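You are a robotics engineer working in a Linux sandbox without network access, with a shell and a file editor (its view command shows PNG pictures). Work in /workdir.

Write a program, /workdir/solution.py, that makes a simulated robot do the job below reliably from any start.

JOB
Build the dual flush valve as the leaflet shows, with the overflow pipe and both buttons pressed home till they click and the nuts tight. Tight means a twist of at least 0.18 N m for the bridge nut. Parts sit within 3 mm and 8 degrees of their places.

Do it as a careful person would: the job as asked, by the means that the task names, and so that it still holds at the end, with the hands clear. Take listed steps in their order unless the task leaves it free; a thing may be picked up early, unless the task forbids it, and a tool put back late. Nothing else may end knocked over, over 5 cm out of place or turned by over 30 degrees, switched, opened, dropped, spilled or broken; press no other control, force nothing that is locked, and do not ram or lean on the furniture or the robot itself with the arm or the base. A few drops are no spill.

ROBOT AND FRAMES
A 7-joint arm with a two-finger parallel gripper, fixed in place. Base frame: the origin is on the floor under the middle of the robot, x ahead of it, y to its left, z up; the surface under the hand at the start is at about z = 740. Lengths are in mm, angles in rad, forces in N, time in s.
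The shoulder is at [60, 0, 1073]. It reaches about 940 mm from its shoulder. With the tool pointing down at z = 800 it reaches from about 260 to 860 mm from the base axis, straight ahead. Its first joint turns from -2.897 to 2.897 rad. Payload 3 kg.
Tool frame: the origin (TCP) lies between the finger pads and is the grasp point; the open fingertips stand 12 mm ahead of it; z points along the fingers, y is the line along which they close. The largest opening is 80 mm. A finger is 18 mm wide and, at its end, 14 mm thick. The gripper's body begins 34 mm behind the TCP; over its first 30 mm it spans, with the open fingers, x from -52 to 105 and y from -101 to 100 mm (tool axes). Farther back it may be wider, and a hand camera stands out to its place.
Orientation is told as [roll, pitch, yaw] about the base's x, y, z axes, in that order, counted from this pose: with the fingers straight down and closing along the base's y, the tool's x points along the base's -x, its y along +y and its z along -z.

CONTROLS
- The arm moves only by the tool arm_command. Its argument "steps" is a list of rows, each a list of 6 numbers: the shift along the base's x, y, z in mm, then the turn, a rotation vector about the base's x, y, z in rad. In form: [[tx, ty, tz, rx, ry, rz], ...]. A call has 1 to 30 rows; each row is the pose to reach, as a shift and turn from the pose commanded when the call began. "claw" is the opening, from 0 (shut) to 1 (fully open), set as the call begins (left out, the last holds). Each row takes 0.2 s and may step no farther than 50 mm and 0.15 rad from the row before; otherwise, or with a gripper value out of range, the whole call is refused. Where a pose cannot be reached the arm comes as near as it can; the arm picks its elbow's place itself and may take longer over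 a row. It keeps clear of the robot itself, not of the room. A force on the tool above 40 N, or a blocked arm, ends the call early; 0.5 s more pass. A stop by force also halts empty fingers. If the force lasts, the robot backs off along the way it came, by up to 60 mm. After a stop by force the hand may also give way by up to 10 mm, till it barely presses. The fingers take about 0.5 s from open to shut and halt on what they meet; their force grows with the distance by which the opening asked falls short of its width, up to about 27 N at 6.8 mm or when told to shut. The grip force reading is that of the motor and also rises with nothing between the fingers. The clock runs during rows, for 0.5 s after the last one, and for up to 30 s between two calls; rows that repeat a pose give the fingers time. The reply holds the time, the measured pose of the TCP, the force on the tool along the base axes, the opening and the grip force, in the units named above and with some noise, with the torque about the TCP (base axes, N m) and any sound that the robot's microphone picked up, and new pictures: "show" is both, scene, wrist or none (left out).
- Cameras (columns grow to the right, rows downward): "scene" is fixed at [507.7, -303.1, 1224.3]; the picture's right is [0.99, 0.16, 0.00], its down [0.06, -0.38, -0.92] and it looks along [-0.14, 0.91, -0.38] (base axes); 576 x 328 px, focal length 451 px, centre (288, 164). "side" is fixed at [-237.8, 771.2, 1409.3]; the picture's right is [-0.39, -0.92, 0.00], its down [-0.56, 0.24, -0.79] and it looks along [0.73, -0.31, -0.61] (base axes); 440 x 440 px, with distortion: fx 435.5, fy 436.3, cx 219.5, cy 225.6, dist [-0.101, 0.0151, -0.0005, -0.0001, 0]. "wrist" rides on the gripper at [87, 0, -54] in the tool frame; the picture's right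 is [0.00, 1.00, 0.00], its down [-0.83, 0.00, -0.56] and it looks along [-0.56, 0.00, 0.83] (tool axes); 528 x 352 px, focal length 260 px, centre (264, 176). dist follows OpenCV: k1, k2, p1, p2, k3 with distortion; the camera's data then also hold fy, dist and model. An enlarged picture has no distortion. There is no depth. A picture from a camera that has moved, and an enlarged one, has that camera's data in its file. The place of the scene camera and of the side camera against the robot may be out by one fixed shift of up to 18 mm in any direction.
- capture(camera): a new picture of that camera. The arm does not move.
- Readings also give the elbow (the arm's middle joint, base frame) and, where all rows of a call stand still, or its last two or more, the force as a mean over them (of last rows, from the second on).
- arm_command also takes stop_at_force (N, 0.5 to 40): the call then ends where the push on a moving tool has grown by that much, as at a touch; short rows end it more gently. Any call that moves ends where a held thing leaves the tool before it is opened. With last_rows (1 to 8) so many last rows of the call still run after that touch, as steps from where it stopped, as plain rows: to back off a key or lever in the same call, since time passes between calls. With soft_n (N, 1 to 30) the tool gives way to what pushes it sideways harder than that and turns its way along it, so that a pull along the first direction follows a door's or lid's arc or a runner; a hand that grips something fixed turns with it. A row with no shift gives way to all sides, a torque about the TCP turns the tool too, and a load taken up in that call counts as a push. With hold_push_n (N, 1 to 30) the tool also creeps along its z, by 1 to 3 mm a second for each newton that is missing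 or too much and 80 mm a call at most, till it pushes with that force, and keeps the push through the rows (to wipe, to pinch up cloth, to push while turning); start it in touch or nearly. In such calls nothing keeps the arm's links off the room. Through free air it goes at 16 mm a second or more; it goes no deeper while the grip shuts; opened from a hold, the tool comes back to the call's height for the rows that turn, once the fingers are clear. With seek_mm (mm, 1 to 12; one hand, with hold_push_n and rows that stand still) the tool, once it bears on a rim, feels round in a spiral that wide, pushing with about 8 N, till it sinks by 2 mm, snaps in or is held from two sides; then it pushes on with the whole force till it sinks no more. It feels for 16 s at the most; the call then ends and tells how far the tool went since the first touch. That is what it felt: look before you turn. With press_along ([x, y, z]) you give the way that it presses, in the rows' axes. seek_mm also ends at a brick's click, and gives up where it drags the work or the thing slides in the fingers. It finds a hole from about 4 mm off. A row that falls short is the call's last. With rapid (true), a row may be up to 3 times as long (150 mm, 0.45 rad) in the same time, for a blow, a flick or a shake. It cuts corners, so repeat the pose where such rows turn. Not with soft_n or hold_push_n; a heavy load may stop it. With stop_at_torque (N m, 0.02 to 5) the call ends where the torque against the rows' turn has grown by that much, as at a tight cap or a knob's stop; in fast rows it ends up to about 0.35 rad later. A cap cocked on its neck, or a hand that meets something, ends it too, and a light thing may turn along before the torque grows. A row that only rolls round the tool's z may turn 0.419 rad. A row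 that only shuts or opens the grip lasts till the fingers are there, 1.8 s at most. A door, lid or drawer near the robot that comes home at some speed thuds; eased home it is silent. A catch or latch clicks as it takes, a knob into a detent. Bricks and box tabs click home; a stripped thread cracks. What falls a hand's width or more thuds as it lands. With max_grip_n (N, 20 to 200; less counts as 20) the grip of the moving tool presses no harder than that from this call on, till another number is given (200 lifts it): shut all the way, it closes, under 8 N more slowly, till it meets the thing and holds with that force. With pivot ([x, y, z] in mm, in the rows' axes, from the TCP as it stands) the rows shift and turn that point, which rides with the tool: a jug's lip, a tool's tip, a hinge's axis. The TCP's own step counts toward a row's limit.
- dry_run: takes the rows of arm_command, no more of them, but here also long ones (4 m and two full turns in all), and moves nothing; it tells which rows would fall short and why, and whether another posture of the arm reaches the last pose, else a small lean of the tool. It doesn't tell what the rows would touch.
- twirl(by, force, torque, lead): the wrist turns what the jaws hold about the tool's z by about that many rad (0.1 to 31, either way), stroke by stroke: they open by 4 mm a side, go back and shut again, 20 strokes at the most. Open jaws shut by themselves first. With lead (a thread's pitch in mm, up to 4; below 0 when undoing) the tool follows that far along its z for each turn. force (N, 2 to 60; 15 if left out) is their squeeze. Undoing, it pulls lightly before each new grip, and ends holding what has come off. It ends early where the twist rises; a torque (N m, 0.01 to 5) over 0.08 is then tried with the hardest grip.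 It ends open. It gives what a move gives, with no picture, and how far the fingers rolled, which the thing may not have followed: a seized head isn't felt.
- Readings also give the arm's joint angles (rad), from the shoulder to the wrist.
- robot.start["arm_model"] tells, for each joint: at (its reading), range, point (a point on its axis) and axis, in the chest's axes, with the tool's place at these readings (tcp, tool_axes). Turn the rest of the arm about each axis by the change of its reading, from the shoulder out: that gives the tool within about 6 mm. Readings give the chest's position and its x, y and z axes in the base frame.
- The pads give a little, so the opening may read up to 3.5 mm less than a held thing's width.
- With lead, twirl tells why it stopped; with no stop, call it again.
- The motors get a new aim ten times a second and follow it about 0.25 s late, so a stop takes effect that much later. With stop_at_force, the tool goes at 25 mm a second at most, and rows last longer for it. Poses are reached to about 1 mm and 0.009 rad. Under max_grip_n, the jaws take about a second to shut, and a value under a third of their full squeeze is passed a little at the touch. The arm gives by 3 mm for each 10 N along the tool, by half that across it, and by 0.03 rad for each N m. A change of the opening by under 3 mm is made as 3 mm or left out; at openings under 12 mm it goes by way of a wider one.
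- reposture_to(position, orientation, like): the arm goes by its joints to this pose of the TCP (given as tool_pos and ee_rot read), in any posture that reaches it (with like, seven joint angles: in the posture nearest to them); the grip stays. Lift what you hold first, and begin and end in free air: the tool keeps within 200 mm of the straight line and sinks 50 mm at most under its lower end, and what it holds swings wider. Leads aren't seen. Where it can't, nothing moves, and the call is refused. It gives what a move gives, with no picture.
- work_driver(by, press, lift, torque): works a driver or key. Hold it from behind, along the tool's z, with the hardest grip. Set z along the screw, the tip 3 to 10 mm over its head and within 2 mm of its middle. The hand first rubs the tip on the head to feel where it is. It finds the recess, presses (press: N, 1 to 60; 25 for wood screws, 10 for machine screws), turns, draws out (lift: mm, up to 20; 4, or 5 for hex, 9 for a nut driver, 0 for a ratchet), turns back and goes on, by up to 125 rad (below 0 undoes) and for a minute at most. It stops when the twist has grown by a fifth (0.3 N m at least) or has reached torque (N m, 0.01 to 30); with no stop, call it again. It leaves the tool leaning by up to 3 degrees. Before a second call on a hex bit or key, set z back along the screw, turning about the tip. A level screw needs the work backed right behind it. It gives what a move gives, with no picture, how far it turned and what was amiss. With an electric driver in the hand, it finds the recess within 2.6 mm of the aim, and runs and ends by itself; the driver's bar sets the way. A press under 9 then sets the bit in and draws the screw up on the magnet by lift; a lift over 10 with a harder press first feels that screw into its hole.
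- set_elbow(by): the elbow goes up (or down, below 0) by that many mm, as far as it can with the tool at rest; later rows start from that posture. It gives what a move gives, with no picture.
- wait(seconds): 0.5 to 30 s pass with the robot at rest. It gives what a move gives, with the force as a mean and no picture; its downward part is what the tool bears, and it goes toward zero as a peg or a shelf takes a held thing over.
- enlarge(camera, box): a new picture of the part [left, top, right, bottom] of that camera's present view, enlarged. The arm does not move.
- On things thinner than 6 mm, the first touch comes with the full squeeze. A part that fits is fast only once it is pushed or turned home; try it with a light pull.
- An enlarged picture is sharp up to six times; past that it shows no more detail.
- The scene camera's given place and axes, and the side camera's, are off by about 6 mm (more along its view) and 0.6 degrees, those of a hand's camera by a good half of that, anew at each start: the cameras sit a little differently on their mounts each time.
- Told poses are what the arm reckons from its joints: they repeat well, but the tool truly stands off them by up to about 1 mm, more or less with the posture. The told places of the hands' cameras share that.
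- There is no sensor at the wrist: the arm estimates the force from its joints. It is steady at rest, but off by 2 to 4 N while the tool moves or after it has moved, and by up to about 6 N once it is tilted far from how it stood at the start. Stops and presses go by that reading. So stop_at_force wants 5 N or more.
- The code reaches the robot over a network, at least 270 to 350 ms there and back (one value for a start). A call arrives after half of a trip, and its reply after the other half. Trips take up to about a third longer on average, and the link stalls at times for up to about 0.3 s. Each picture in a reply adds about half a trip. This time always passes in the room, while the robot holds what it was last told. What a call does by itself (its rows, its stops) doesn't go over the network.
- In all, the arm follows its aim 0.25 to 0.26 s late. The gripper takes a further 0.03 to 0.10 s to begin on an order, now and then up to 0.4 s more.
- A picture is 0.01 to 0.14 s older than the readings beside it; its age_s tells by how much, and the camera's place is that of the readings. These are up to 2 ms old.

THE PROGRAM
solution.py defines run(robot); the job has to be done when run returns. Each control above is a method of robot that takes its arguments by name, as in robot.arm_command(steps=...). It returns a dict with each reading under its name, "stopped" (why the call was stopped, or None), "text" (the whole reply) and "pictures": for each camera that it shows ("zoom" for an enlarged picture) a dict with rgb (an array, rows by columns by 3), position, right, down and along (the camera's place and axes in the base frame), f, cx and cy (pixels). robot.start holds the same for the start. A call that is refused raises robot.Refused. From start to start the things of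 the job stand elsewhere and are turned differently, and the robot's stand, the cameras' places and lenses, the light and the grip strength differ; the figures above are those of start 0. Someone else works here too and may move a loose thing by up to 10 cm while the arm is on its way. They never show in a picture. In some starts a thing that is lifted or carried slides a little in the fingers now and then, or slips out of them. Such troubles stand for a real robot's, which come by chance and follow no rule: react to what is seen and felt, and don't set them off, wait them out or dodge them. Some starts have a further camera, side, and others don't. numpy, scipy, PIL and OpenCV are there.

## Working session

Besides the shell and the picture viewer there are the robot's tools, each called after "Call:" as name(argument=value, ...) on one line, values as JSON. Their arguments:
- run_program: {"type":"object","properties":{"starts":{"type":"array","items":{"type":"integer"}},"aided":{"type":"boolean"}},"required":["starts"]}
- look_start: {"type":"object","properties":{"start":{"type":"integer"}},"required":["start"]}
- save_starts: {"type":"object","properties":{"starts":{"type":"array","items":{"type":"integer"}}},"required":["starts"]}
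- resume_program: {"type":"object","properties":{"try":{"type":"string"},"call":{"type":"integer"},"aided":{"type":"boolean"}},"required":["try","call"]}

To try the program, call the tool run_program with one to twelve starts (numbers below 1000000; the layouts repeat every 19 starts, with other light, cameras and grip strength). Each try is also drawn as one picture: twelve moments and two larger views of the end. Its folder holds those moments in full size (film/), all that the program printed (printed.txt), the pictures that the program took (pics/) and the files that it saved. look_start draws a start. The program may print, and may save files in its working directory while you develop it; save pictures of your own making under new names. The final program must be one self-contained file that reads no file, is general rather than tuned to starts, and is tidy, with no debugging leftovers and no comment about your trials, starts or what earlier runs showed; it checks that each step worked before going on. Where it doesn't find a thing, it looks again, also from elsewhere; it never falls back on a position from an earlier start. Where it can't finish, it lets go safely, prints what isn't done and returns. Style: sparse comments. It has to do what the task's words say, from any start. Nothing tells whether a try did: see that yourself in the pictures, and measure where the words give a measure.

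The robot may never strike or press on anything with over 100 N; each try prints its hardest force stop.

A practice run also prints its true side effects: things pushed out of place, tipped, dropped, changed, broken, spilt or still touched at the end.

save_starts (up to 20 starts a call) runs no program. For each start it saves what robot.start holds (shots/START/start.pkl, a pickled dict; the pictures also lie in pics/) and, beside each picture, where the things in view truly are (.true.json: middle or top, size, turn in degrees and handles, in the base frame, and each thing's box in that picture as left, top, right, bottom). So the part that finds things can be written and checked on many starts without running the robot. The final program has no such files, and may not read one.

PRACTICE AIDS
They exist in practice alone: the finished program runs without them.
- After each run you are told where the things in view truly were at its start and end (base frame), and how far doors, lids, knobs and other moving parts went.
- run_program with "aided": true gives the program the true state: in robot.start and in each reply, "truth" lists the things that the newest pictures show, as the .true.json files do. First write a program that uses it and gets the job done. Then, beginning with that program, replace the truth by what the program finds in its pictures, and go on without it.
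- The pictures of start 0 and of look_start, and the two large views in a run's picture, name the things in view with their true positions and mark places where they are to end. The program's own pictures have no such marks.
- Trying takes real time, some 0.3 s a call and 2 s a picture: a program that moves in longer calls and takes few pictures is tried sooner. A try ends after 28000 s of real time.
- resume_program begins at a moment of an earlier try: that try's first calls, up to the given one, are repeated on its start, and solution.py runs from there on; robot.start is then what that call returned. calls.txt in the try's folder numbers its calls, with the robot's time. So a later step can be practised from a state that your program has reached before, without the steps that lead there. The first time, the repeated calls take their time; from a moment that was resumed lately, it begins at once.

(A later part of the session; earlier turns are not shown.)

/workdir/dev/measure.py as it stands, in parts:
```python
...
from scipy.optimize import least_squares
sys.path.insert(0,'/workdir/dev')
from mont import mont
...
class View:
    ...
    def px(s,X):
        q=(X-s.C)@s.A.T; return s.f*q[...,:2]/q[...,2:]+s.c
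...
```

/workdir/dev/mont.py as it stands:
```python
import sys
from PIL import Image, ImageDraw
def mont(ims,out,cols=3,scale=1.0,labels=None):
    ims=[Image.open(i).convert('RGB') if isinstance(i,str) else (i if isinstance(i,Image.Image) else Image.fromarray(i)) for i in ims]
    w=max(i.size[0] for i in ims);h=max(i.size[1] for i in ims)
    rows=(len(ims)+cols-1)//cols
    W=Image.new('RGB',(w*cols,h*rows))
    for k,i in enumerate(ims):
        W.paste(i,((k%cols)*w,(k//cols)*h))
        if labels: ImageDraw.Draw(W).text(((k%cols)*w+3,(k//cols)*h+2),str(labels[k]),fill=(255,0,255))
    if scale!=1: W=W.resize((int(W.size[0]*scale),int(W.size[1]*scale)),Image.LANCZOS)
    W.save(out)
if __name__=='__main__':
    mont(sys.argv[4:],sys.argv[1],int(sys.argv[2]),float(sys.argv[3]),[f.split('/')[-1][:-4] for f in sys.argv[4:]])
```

View /workdir/v1.png

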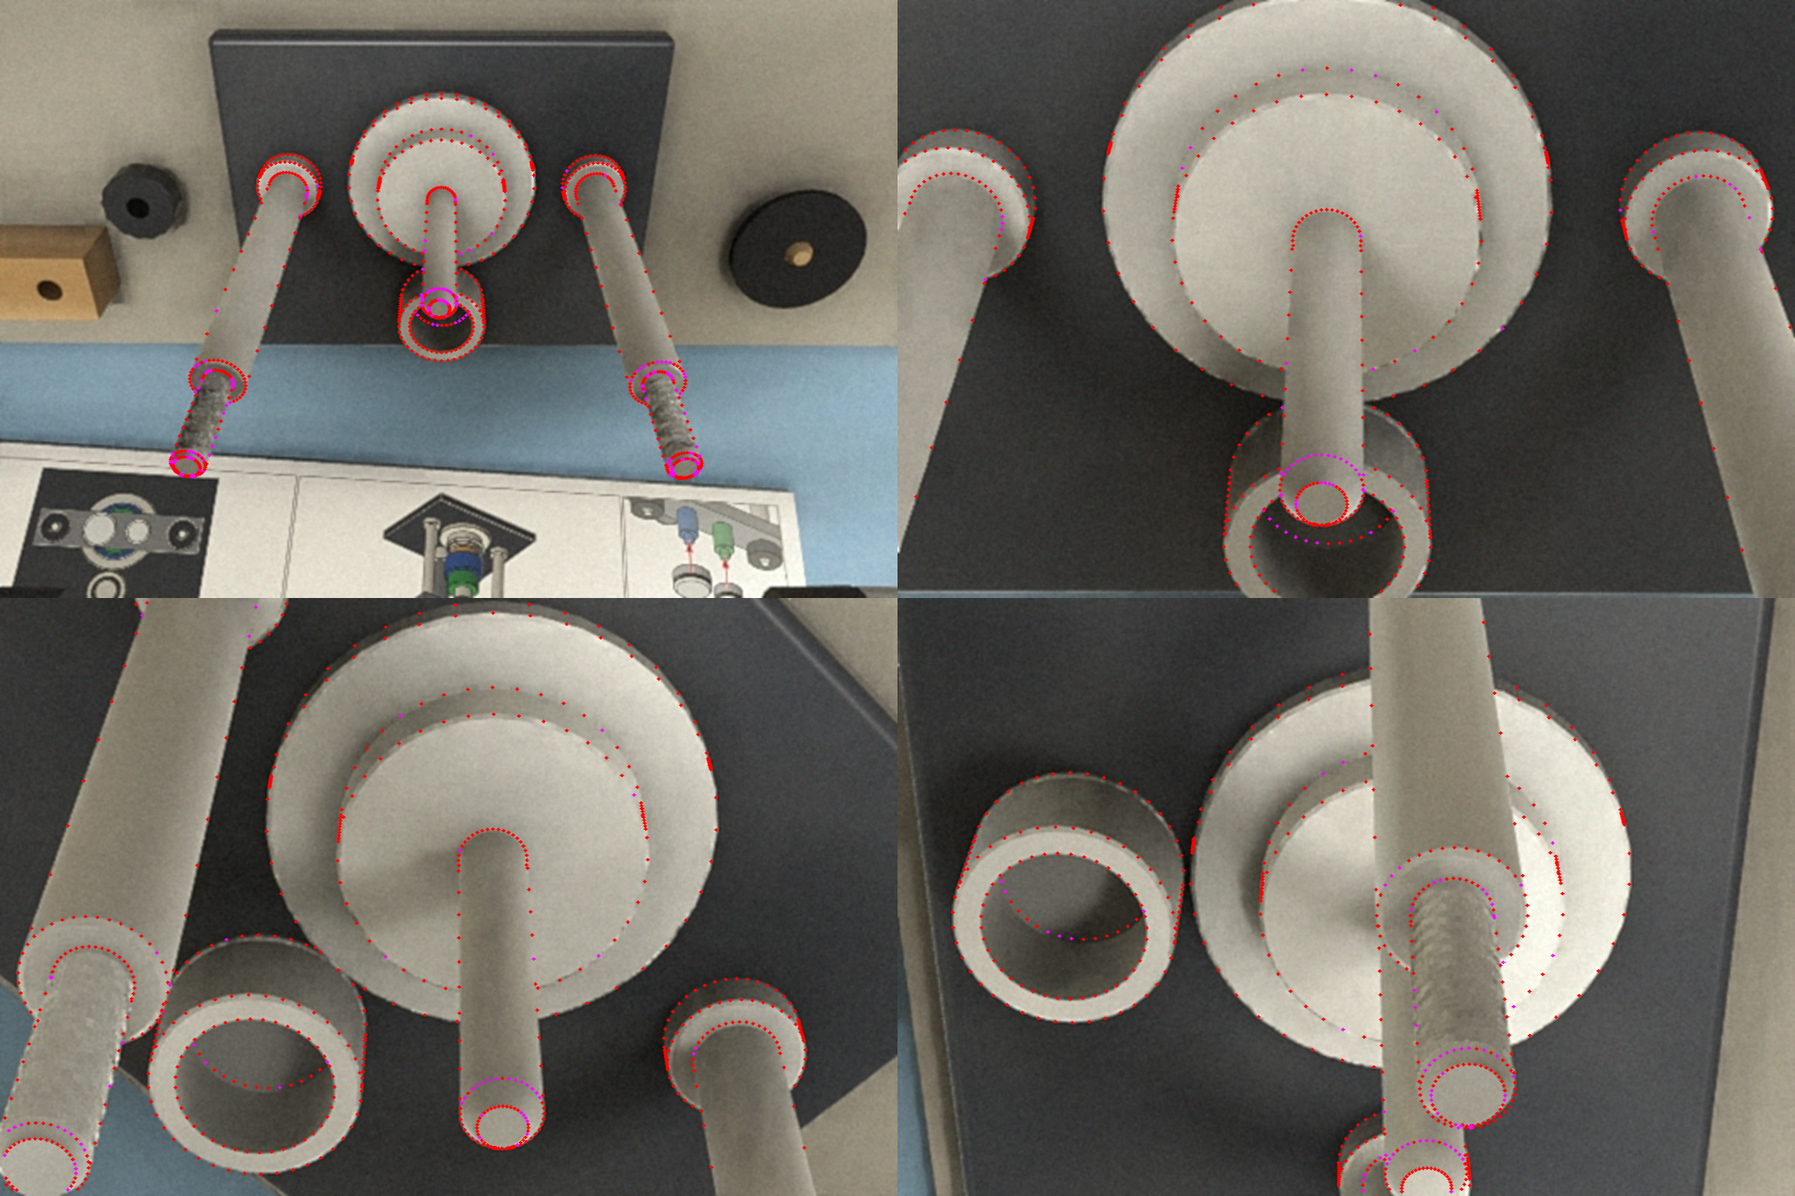

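```bash
cd /workdir; python3 - <<'E'
import pickle,numpy as np
L=pickle.load(open('runs/006_start1/log.pkl','rb'))
for i,r in enumerate(L):
    if r.get('stopped') or 'short' in r['text']: print(i,r.get('stopped'),r['text'][-330:].replace('\n',' | '))
i=[i for i,r in enumerate(L) if r.get('name')=='overflow pipe'][0]
for r in L[i-3:i+1]: print(r.get('name'),r.get('tool_pos'),r.get('ee_rot'),r.get('joint angles'))
print(L[i-1].keys())
E
```

```text
14 None , -0.065, 1.374, -0.944] | elbow: [138.9, 311.8, 1130.1] | out of reach, approached as far as the arm can: row 8 (row 8: the arm is stretched; short by 13.0 mm and 0.087 rad) | joints allow a turn about the tool's z of: [3.142, -2.793] | chest position: [-0.1, -0.0, 1073.0] | chest axes: [[1.0, 0.0, 0.0], [0.0, 1.0, 0.0], [0.0, 0.0, 1.0]]
17 None 504, 0.003, 1.436, -0.391] | elbow: [123.0, 316.9, 1118.8] | out of reach, approached as far as the arm can: row 5 (row 5: the arm is stretched; short by 9.0 mm and 0.14 rad) | joints allow a turn about the tool's z of: [2.443, -3.316] | chest position: [-0.1, -0.0, 1073.0] | chest axes: [[1.0, 0.0, 0.0], [0.0, 1.0, 0.0], [0.0, 0.0, 1.0]]
29 None , 0.843] | elbow: [205.1, -124.8, 1336.8] | out of reach, approached as far as the arm can: row 8 (row 8: the arm would meet the robot's body; short by 26.0 mm and 0.087 rad) | joints allow a turn about the tool's z of: [1.222, -0.175] | chest position: [-0.1, -0.0, 1073.0] | chest axes: [[1.0, 0.0, 0.0], [0.0, 1.0, 0.0], [0.0, 0.0, 1.0]]
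47 None .401] | elbow: [269.2, -146.0, 1276.9] | out of reach, approached as far as the arm can: row 8 (row 8: the arm would meet the robot's body; short by 40.0 mm and 0.035 rad) | joints allow a turn about the tool's z of: [0.698, 0.0] | chest position: [0.0, -0.0, 1073.0] | chest axes: [[1.0, 0.0, -0.0001], [0.0, 1.0, 0.0], [0.0001, 0.0, 1.0]]
65 None lbow: [333.0, 7.0, 1253.0] | out of reach, approached as far as the arm can: row 7 (row 7: joint 1 at its end (1 is at the shoulder); short by 10.0 mm and 0.052 rad) | joints allow a turn about the tool's z of: [0.698, -4.887] | chest position: [-0.2, -0.0, 1073.0] | chest axes: [[1.0, 0.0, 0.0001], [0.0, 1.0, 0.0], [-0.0001, 0.0, 1.0]]
68 None .258] | elbow: [326.8, 8.1, 1262.1] | out of reach, approached as far as the arm can: row 1 (row 1: joint 1 at its end (1 is at the shoulder); short by 14.0 mm and 0.105 rad) | joints allow a turn about the tool's z of: [0.698, -4.887] | chest position: [-0.1, -0.0, 1073.0] | chest axes: [[1.0, 0.0, 0.0], [0.0, 1.0, 0.0], [0.0, 0.0, 1.0]]
71 None .258] | elbow: [326.8, 8.1, 1262.1] | out of reach, approached as far as the arm can: row 1 (row 1: joint 1 at its end (1 is at the shoulder); short by 39.0 mm and 0.052 rad) | joints allow a turn about the tool's z of: [0.698, -4.887] | chest position: [-0.1, -0.0, 1073.0] | chest axes: [[1.0, 0.0, 0.0], [0.0, 1.0, 0.0], [0.0, 0.0, 1.0]]
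74 None lbow: [319.0, 10.1, 1272.0] | out of reach, approached as far as the arm can: row 1 (row 1: joint 1 at its end (1 is at the shoulder); short by 37.0 mm and 0.122 rad) | joints allow a turn about the tool's z of: [0.698, -4.887] | chest position: [0.0, -0.0, 1073.0] | chest axes: [[1.0, 0.0, -0.0001], [0.0, 1.0, 0.0], [0.0001, 0.0, 1.0]]
77 None 246] | elbow: [318.9, 10.0, 1270.9] | out of reach, approached as far as the arm can: row 1 (row 1: joint 1 at its end (1 is at the shoulder); short by 21.0 mm and 0.122 rad) | joints allow a turn about the tool's z of: [0.873, -4.887] | chest position: [-0.1, -0.0, 1073.0] | chest axes: [[1.0, 0.0, 0.0], [0.0, 1.0, 0.0], [0.0, 0.0, 1.0]]
80 None 246] | elbow: [319.1, 10.9, 1271.8] | out of reach, approached as far as the arm can: row 1 (row 1: joint 1 at its end (1 is at the shoulder); short by 39.0 mm and 0.017 rad) | joints allow a turn about the tool's z of: [0.698, -4.887] | chest position: [-0.1, -0.0, 1073.0] | chest axes: [[1.0, 0.0, 0.0], [0.0, 1.0, 0.0], [0.0, 0.0, 1.0]]
83 None bow: [271.9, -169.9, 1254.0] | out of reach, approached as far as the arm can: row 5 (row 5: the arm would meet the robot's body; short by 15.0 mm and 0.035 rad) | joints allow a turn about the tool's z of: [1.047, 0.0] | chest position: [-0.1, -0.1, 1073.0] | chest axes: [[1.0, -0.0001, 0.0], [0.0001, 1.0, 0.0001], [0.0, -0.0001, 1.0]]
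blue push rod None None None
None [285.3, 501.8, 959.9] [0.077, -0.195, 0.66] [2.855, -0.927, -1.59, 2.246, -1.225, 1.035, 1.258]
None [284.1, 502.2, 960.9] [0.073, -0.204, 0.67] [2.857, -0.883, -1.599, 2.251, -1.204, 1.0, 1.246]
overflow pipe None None None
dict_keys(['stopped', 'text', 't', 'tool_pos', 'ee_rot', 'contact_force', 'ft_torque', 'width', 'finger_force', 'joint angles', 'elbow', 'out of reach, approached as far as the arm can', "joints allow a turn about the tool's z of", 'chest position', 'chest axes', 'truth', 'pictures'])
```

```bash
cd /workdir/dev; cat > arm0.py <<'E'
import numpy as np, pickle
from scipy.spatial.transform import Rotation as Rot
R0=np.diag([-1.,1,-1]); Z=np.array([0,0,1.]); SH=np.array([60,0,1073.])
CAM=np.array([87,0,-54.]); CAX=np.array([[0,1,0],[-.8274,0,-.5617],[-.5617,0,.8274]])
def rv(w): return Rot.from_rotvec(w).as_matrix()
def unit(v): return v/max(np.linalg.norm(v),1e-9)
def rot_of(e): return Rot.from_euler('xyz',e).as_matrix()@R0
def eul(R): return Rot.from_matrix(R@R0.T).as_euler('xyz')
def tool(yaw,lean=0,towards=None):
    t=yaw if towards is None else towards
    return rv(lean*np.array([np.sin(t),-np.cos(t),0]))@rv(Z*yaw)@R0
def az(p): return np.arctan2(p[1]-SH[1],p[0]-SH[0])
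def ik(p,R):
    z=R[:,2]; d=p-207*z-SH; h=unit(d*[1,1,0]); a5=unit(h-0.6*Z); 
    for i in range(25):
        side=np.cross(Z,h); n=np.cross(a5,z); q6=np.arctan2(np.linalg.norm(n),a5@z)
        u=unit(a5-(a5@z)*z)
        w=d-88*u; h=unit(w*[1,1,0]); D=np.linalg.norm(w); Dc=np.clip(D,150,719)
        el=np.arcsin(w[2]/D); aw=np.arccos((392.8**2+Dc**2-326.6**2)/(2*392.8*Dc)); e5=el-aw-.2116
        a5=unit(a5+np.cos(e5)*h+np.sin(e5)*Z)
    sh=np.arccos((326.6**2+Dc**2-392.8**2)/(2*326.6*Dc)); q2=np.pi/2-el-sh-.2554; q4=np.pi/2-e5-q2
    side=np.cross(Z,h); q5=np.arctan2(np.cross(side,n)@a5,side@n); q7=np.arctan2(u@R[:,1],-u@R[:,0])
    if q7>2.36: q7-=2*np.pi
    return np.array([np.arctan2(h[1],h[0]),q2,0,q4,q5,q6,q7]),D
def reach(p,R):
    q,D=ik(p,R); return D<700 and q[5]>.2 and abs(q[4])<1.3 and -3.45<q[6]<1.85 and q[3]<2.8
def split(p,R):
    z=R[:,2]; n=np.cross(-Z,z); t=unit(n)*np.arctan2(np.linalg.norm(n),-z[2]); M=rv(-t)@R@R0
    a=az(p); return t,a+(np.arctan2(M[1,0],M[0,0])-a+2.36)%(2*np.pi)-2.36
class Arm:
    def __init__(s,robot):
        s.r=robot; s.log=[]; s.truth={}; s.take(robot.start)
    def take(s,r):
        s.last=r; s.p=np.array(r['tool_pos']); s.R=rot_of(r['ee_rot']); s.q=np.array(r['joint angles']); s.log.append(dict(r))
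        if r.get('stopped') or 'out of reach' in r['text']: print('!!',len(s.log),r.get('stopped'),r.get('out of reach, approached as far as the arm can'))
        return r
    def go(s,p,R=None,step=45,**kw):
        R=s.R if R is None else R; p=np.array(p,float)
        t0,y0=split(s.p,s.R); t1,y1=split(p,R); p0,Rs=s.p,s.R
        n=max(1,int(np.ceil(max(np.linalg.norm(p-p0)/step,np.hypot(y1-y0,np.linalg.norm(t1-t0))/0.135))))
        P=[(p0+(p-p0)*f,rv(t0+(t1-t0)*f)@rv(Z*(y0+(y1-y0)*f))@R0) for f in np.arange(1,n+1)/n]
        for i in range(0,n,20):
            ch=P[i:i+20]
            r=s.take(s.r.arm_command(steps=[list(np.r_[a-p0,Rot.from_matrix(b@Rs.T).as_rotvec()]) for a,b in ch],**kw)); p0,Rs=ch[-1]
        return r
    def snap(s,box,cam='wrist',**tag):
        r=dict(s.r.enlarge(camera=cam,box=[int(b) for b in box])); r.update(p=s.p,R=s.R,cam=cam,width=s.last['width'],**tag); s.log.append(r); return r
    def zoom(s,P,rad,cam='wrist',**tag):
        if cam=='wrist':
            q=CAX@((np.array(P)-s.p)@s.R-CAM); f,cx,cy,W,H=260,264,176,528,352
        else:
            m=s.r.start['pictures'][cam]; d=np.array(P)-m['position']; q=np.array([d@m['right'],d@m['down'],d@m['along']]); f,cx,cy=m['f'],m['cx'],m['cy'];H,W=m['rgb'].shape[:2]
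        u,v=f*q[0]/q[2]+cx,f*q[1]/q[2]+cy; h=np.clip(f*rad/q[2],H/12,H/2); w=h*W/H
        u=np.clip(u,w,W-w);v=np.clip(v,h,H-h)
        return s.snap([u-w,v-h,u+w,v+h],cam,**tag)
    def aim(s,P,R,dist,row=0):
        al=R@(unit(np.array([0,row,1.]))@CAX); return np.array(P)-al*dist-R@CAM
    def save(s): pickle.dump(s.log,open('log.pkl','wb'))
E
python3 - <<'E'
from arm0 import *
for r in [r for r in pickle.load(open('../runs/006_start0/log.pkl','rb')) if 'joint angles' in r][:24:3]:
    q,D=ik(np.array(r['tool_pos']),rot_of(r['ee_rot'])); print(q.round(2),round(D),r['joint angles'])
E
cd ..; cat > solution.py <<'E'
import sys; sys.path.insert(0,'/workdir/dev')
from arm0 import *
def run(robot):
    a=Arm(robot)
    m=robot.start['pictures']['scene']; C=m['position']
    P=np.array([470,150,1080.]); v=np.arctan2(*(P-C)[1::-1])
    for dy,claw in ((0,1),(np.pi/2,1),(np.pi,.3)):
        a.go(P,tool(v+dy-(np.pi if dy>2 else 0)-0*np.pi) if dy<2 else tool(v-np.pi),claw=claw)
        a.zoom(P+[0,0,70],120,'scene'); a.zoom(P+[0,0,12],42,'scene'); a.snap([0,0,528,352]); a.snap([130,190,400,352])
    print(a.q)
    q,_=ik(a.p,a.R); print(q)
    r=a.take(robot.reposture_to(position=list(a.p),orientation=list(eul(a.R)),like=list(q))); print(r['text'])
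    T=a.p+[20,30,-10]; R=tool(0.3)
    for k in range(4):
        a.go(T,R); print(a.last['t'],(a.p-T).round(2),Rot.from_matrix(a.R@R.T).as_rotvec().round(4),a.last['contact_force'])
    for d in ([.3,0,0],[.3,0,0],[.3,0,0],[-.3,0,0],[-.3,0,0],[-.3,0,0],[0,.5,0],[0,.5,0],[0,-.5,0],[0,-.5,0],[0,0,-10],[0,0,-10],[0,0,10],[0,0,10]):
        a.take(robot.arm_command(steps=[d+[0,0,0]])); print(d,(a.p-T).round(2),Rot.from_matrix(a.R@R.T).as_rotvec().round(4),a.last['contact_force'])
    a.take(robot.wait(seconds=1)); print((a.p-T).round(2),a.last['text'])
    a.save()
E
```

```text
[ 0.9  -0.05  0.    2.2   0.    1.    0.9 ] 468 [0.887, -0.054, 0.009, 2.201, 0.0, 0.995, 0.895]
[ 1.12  0.18  0.    2.28 -0.    0.33  0.01] 446 [0.93, 0.18, 0.18, 2.281, -0.089, 0.335, 0.07]
[1.19 0.73 0.   1.32 0.   1.08 1.04] 655 [1.211, 0.733, -0.024, 1.321, 0.021, 1.086, 1.031]
[ 1.2   0.37  0.    1.99 -0.    0.43  0.  ] 522 [1.025, 0.374, 0.178, 1.991, -0.14, 0.435, 0.098]
[ 1.25  0.97  0.    0.9  -0.    1.27  1.02] 703 [1.225, 0.974, 0.054, 0.902, -0.047, 1.271, 1.035]
[ 1.22 -0.14  0.    2.69  0.    0.24 -0.01] 325 [1.1, -0.138, 0.129, 2.686, 0.061, 0.239, -0.047]
[ 1.32  0.38  0.    1.9  -0.01  0.86  1.07] 544 [1.466, 0.384, -0.155, 1.902, 0.07, 0.862, 1.021]
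[ 1.34 -0.24  0.    2.79 -0.01  0.24  0.01] 291 [1.452, -0.239, -0.133, 2.793, -0.106, 0.239, 0.077]
```

Call:
run_program(starts=[0], aided=true)

```text
start 0: the program ran to its end; ended at 47 s after 36 calls; force stops 0; side effects: none; picture: runs/007_start0/film.png
truly, at the start (base frame, mm): flush seal middle [402.0, 699.0, 761.0], turned -45.0 degrees; lift tube middle [356.0, 759.0, 789.0], turned -45.0 degrees; ballast ring middle [289.0, 626.0, 754.0], turned 140.0 degrees; large float middle [202.0, 603.0, 762.0], turned -135.0 degrees; small float middle [302.0, 712.0, 759.0], turned 77.0 degrees; valve bridge middle [494.0, 330.0, 755.0], turned -77.0 degrees; green push rod middle [633.0, 421.0, 777.0], turned -177.0 degrees; blue push rod middle [739.0, 500.0, 748.0], turned 65.0 degrees; overflow pipe middle [260.0, 748.0, 801.0], turned -45.0 degrees; bridge nut middle [569.0, 505.0, 756.0], turned -126.0 degrees; small flush button middle [353.0, 576.0, 756.0], turned -78.0 degrees; bridge nut middle [646.0, 338.0, 756.0], turned 24.0 degrees; large flush button middle [486.0, 454.0, 756.0], turned -136.0 degrees; flush valve board middle [441.0, 540.0, 758.0], turned -45.0 degrees; flush valve stand middle [488.0, 587.0, 831.0], turned -45.0 degrees
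truly, at the end (base frame, mm): flush seal middle [402.0, 699.0, 761.0], turned -45.0 degrees; lift tube middle [356.0, 759.0, 789.0], turned -45.0 degrees; ballast ring middle [289.0, 626.0, 754.0], turned 140.0 degrees; large float middle [202.0, 603.0, 762.0], turned -135.0 degrees; small float middle [302.0, 712.0, 759.0], turned 77.0 degrees; valve bridge middle [494.0, 330.0, 755.0], turned -77.0 degrees; green push rod middle [633.0, 421.0, 777.0], turned -177.0 degrees; blue push rod middle [739.0, 500.0, 748.0], turned 65.0 degrees; overflow pipe middle [260.0, 748.0, 801.0], turned -45.0 degrees; bridge nut middle [569.0, 505.0, 756.0], turned -126.0 degrees; small flush button middle [353.0, 576.0, 756.0], turned -78.0 degrees; bridge nut middle [646.0, 338.0, 756.0], turned 24.0 degrees; large flush button middle [486.0, 454.0, 756.0], turned -136.0 degrees; apricot towel middle [747.0, 201.0, 759.0], its own corners [[622.0, 203.0, 747.0], [755.0, 77.0, 747.0], [871.0, 211.0, 792.0], [754.0, 338.0, 747.0]], 30% lying open; towel basket middle [752.0, 207.0, 757.0], turned -45.0 degrees
[ 0.339 -0.342  0.012  2.412  0.007  1.072  1.84 ]
[ 0.35076859 -0.34060639  0.          2.41027106  0.00280357  1.07331886
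  1.84142699]
t: 22.8
tool_pos: [469.9, 150.3, 1080.0]
ee_rot: [-0.002, 0.002, -1.489]
contact_force: [2.0, 1.2, -0.8]
ft_torque: [-0.16, 0.21, 0.0]
width: 23.7
finger_force: 0.0
joint angles: [0.34, -0.342, 0.01, 2.412, 0.007, 1.072, 1.834]
elbow: [33.2, -8.9, 1397.9]
chest position: [-0.1, -0.0, 1072.9]
chest axes: [[1.0, 0.0, 0.0], [0.0, 1.0, 0.0], [0.0, 0.0, 1.0]]
26.4 [-0.4  0.3  0.3] [-0.0019 -0.0006  0.002 ] [1.6, 0.3, 0.3]
27.5 [-0.1  0.   0.2] [-0.0019 -0.0006 -0.002 ] [1.4, 0.4, 0.4]
28.6 [ 1.  -0.1 -0.8] [ 0.0073  0.0002 -0.001 ] [1.7, 0.1, -0.1]
29.6 [-0.6 -0.1 -0.3] [-0.0019 -0.0006 -0.004 ] [2.1, 0.7, -0.3]
[0.3, 0, 0] [-0.5 -0.2 -0.3] [-0.0019 -0.0006 -0.002 ] [2.2, 0.7, -0.2]
[0.3, 0, 0] [-0.5 -0.2 -0.3] [-0.0019 -0.0006 -0.002 ] [2.2, 0.7, -0.2]
[0.3, 0, 0] [0.7 0.2 1. ] [-0.0019 -0.0006 -0.002 ] [1.3, 0.3, 0.0]
[-0.3, 0, 0] [0.6 0.2 0.9] [-0.0019 -0.0006 -0.002 ] [1.2, 0.3, 0.0]
[-0.3, 0, 0] [-0.6  0.   0.8] [-0.0019 -0.0006 -0.002 ] [1.6, 0.3, 0.2]
[-0.3, 0, 0] [-0.5  0.   0.9] [-0.0019 -0.0006 -0.002 ] [1.7, 0.4, 0.1]
[0, 0.5, 0] [-0.5  0.   0.9] [-0.0019 -0.0006 -0.002 ] [1.7, 0.4, 0.1]
[0, 0.5, 0] [-0.6  0.9  0.7] [-0.0019 -0.0006 -0.002 ] [1.6, 0.2, -0.5]
[0, -0.5, 0] [-0.6  0.8  0.7] [-0.0019 -0.0006 -0.002 ] [1.5, 0.2, -0.6]
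[0, -0.5, 0] [-0.4 -0.1  0.6] [-0.0019 -0.0006 -0.003 ] [1.5, 0.6, -0.3]
[0, 0, -10] [-0.6  0.  -9.1] [-0.0019 -0.0006 -0.002 ] [1.2, 1.2, 2.1]
[0, 0, -10] [ -0.5   0.  -19.7] [-0.0019 -0.0006 -0.002 ] [1.5, 1.2, 0.5]
[0, 0, 10] [-0.4  0.  -9.2] [-0.0019 -0.0006 -0.002 ] [1.8, 1.3, -0.5]
[0, 0, 10] [-0.6  0.1  0.7] [-0.0019 -0.0006 -0.002 ] [0.8, 0.7, -0.5]
[-0.6  0.   0.5] t: 46.4
tool_pos: [489.3, 180.3, 1070.5]
ee_rot: [-0.002, 0.0, 0.298]
contact_force: [1.0, 0.7, -0.6]
mean force: [0.95, 0.73, -0.55]
ft_torque: [-0.05, 0.16, -0.02]
width: 23.7
finger_force: 0.1
joint angles: [0.541, -0.244, -0.136, 2.34, -0.04, 1.044, 0.131]
elbow: [68.0, -7.9, 1398.9]
chest position: [-0.1, -0.0, 1072.9]
chest axes: [[1.0, 0.0, 0.0], [0.0, 1.0, 0.0], [0.0, 0.0, 1.0]]
```

```bash
cd /workdir/dev; cat > m2.py <<'E'
from measure import *
L=[r for r in pickle.load(open('/workdir/runs/007_start0/log.pkl','rb')) if r.get('cam')]
ims=[]
for r in L:
    v=View(r['pictures']['zoom']); im=cv2.resize((255*(v.rgb/255.)**.6).astype(np.uint8),None,fx=1.5,fy=1.5,interpolation=cv2.INTER_CUBIC); w=r['width']/2
    B=[((-32,32),(-102,102),(-100,-34)),((-52,-30),(-20,20),(-85,-34)),((72,105),(-13,13),(-80,-45)),((-44,44),(-44,44),(-160,-100))]
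    for s in(1,-1): B+=[((-9,9),(s*w,s*(w+14)),(-10,12)),((-10.5,10.5),(s*w,s*(w+26)),(-34,-10))]
    for b in (B if r['cam']=='scene' else B[4:]):
        c=np.array([[x,y,z] for x in b[0] for y in b[1] for z in b[2]])@r['R'].T+r['p']; u=(v.px(c)+.5)*1.5
        for i in range(8):
            for k in(1,2,4):
                if not i&k: cv2.line(im,tuple(u[i].astype(int)),tuple(u[i|k].astype(int)),(255,0,0),1)
    ims.append(im)
mont([ims[i] for i in (0,4,1,5,9,11)],'/workdir/v1.png',2,.95)
E
python3 m2.py
```

```text
(no output)
```

View /workdir/v1.png

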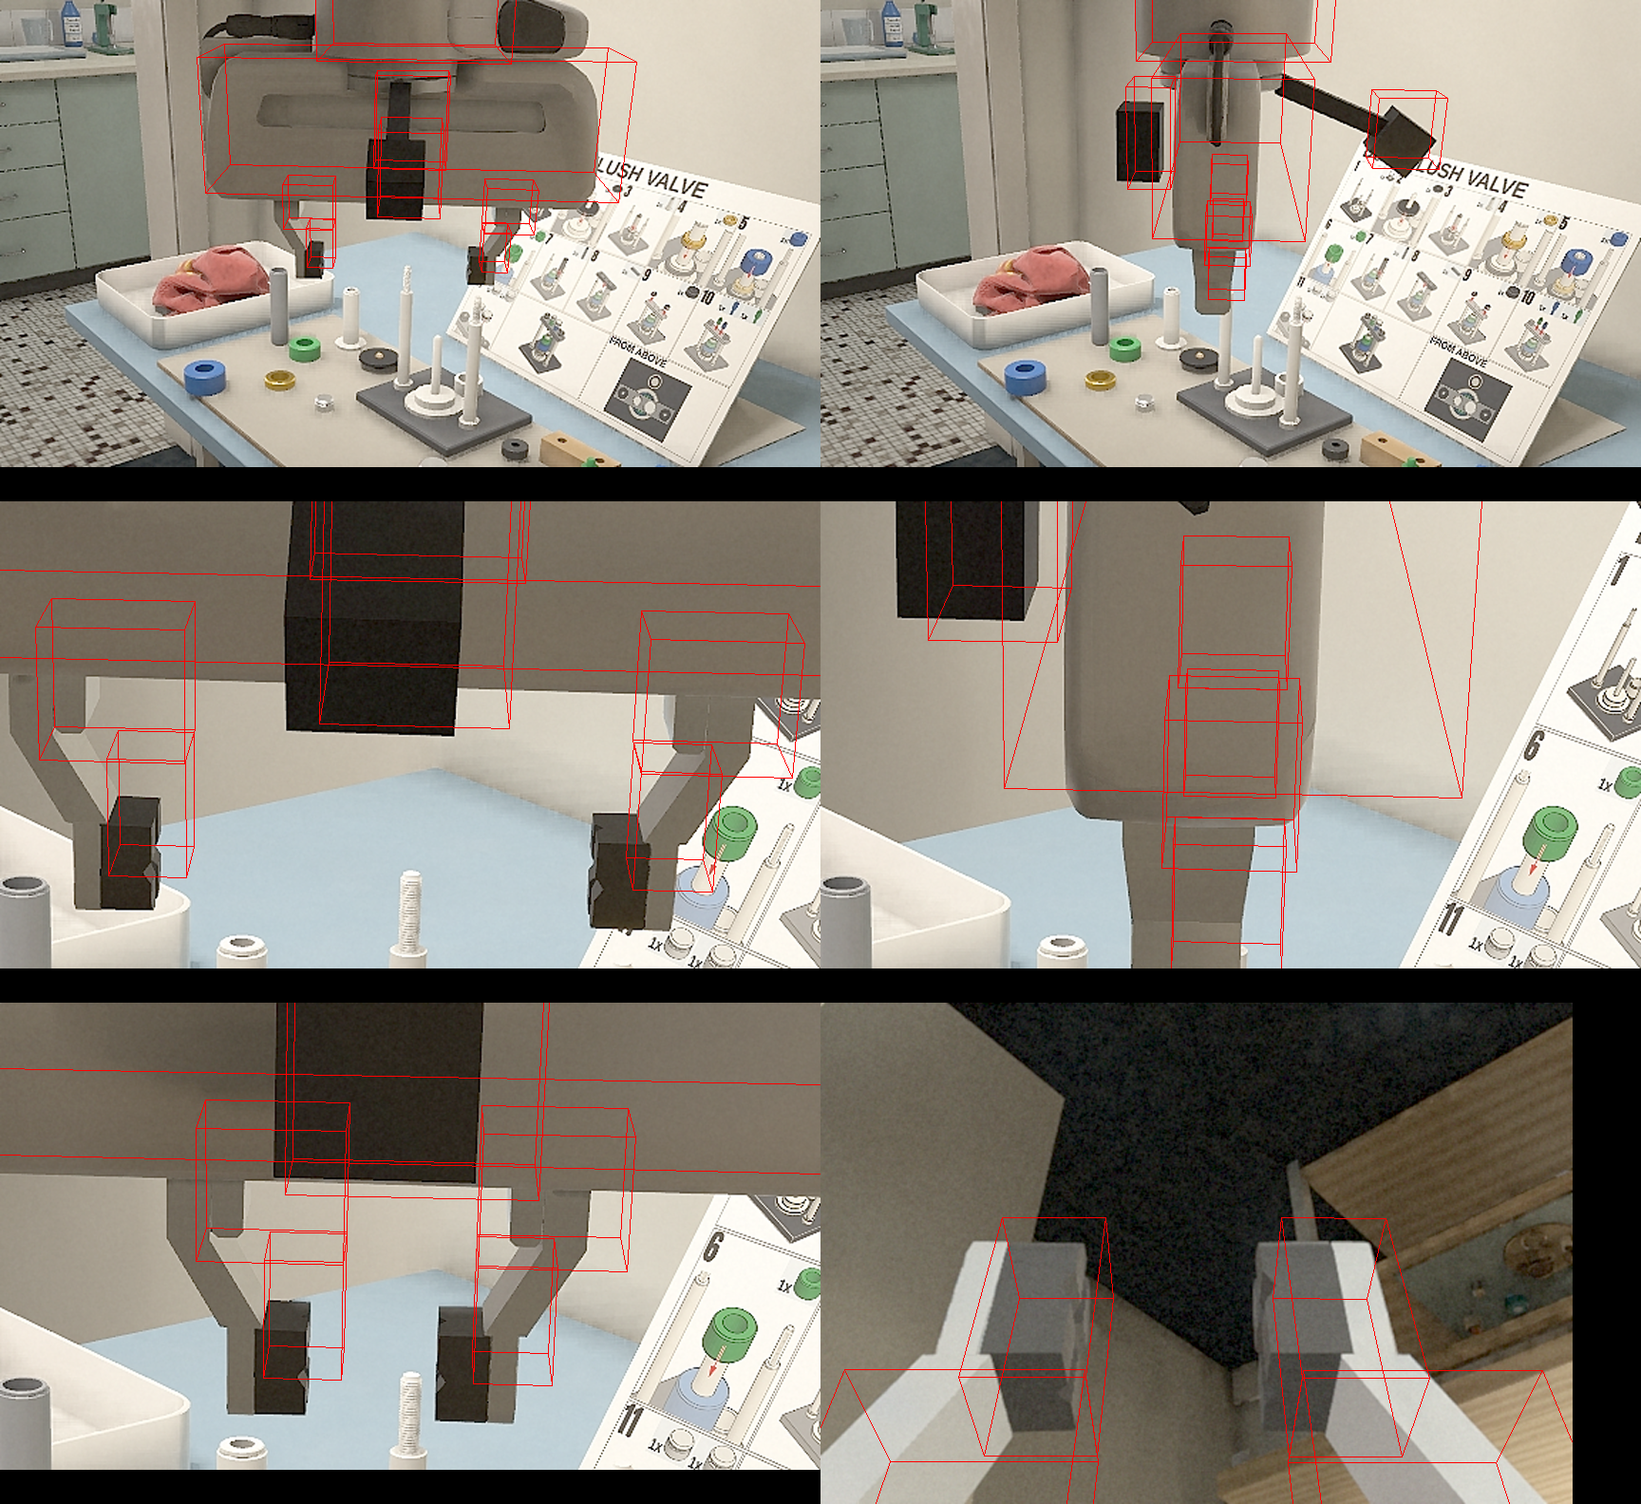

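```bash
cd /workdir; cat > solution.py <<'E'
import sys; sys.path.insert(0,'/workdir/dev')
from arm0 import *
D=np.radians
def run(robot):
    a=Arm(robot)
    T={}
    for t in robot.start['truth']: T[(t['name'],tuple(t['centre']))]=t
    b=[t for t in T.values() if t['name']=='flush seal'][0]; yaw=D(b['yaw']); RS=rv(Z*yaw)
    S=np.array(b['centre'])-RS@[-140,30.4,12]
    a.log[0]['S']=S; a.log[0]['yaw']=yaw
    h=unit((a.p-SH)*[1,1,0]); p=SH*[1,1,0]+h*460+Z*1130
    for dy in (0,):
        a.go(p,tool(az(p)+dy)); a.snap([0,0,528,352],tag='first')
    def tiles(tag):
        a.snap([0,0,528,352],tag=tag+'full')
        for box in ([0,0,264,176],[264,0,528,176],[0,110,264,286],[264,110,528,286]): a.snap(box,tag=tag)
    for x in (-170,170):
        R=tool(yaw+D(90)); p=S+RS@[x,-250,330]-R@CAM
        a.go(p,R); tiles('fwd')
    for dy,lean,dist in ((-60,0,300),(-15,15,330),(30,-10,260),(75,0,340),(120,15,280),(165,20,270)):
        P=S+Z*85; R=tool(az(S)+D(dy),D(lean),az(S)); p=a.aim(P,R,dist)
        if not reach(p,R): R=tool(az(S)+D(dy),D(lean+10),az(S)); p=a.aim(P,R,dist)
        if p[2]<960: p=a.aim(P,R,dist+(960-p[2])*1.3)
        a.go(p,R); a.zoom(P,80,tag='cal')
    for x in (-200,0,200):
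        P=S+RS@[x,130,390]; y=min(yaw+D(260),az(P)+D(185)); R=tool(y,D(20),az(P)); p=P-R@CAM
        if not reach(p,R): print('unreach',ik(p,R))
        a.go(p,R); tiles('rev')
    for t in sorted(T.values(),key=lambda t:az(np.array(t['centre']))):
        if 'flush valve' in t['name'] or 'towel' in t['name']: continue
        P=np.array(t['centre']); rad=max(t['size'])*0.55+18
        for dy in (-35,35):
            for row,k in ((0,1),(.15,1),(.25,.6),(.3,.3)):
                R=tool(az(P)+D(dy*k)); al=R@(unit(np.array([0,row,1.]))@CAX)
                p=a.aim(P,R,(945+54-P[2])/-al[2],row)
                if reach(p,R): break
            a.go(p,R); a.zoom(P,rad,tag='close',thing=t)
    a.save()
E
```

```text
(no output)
```

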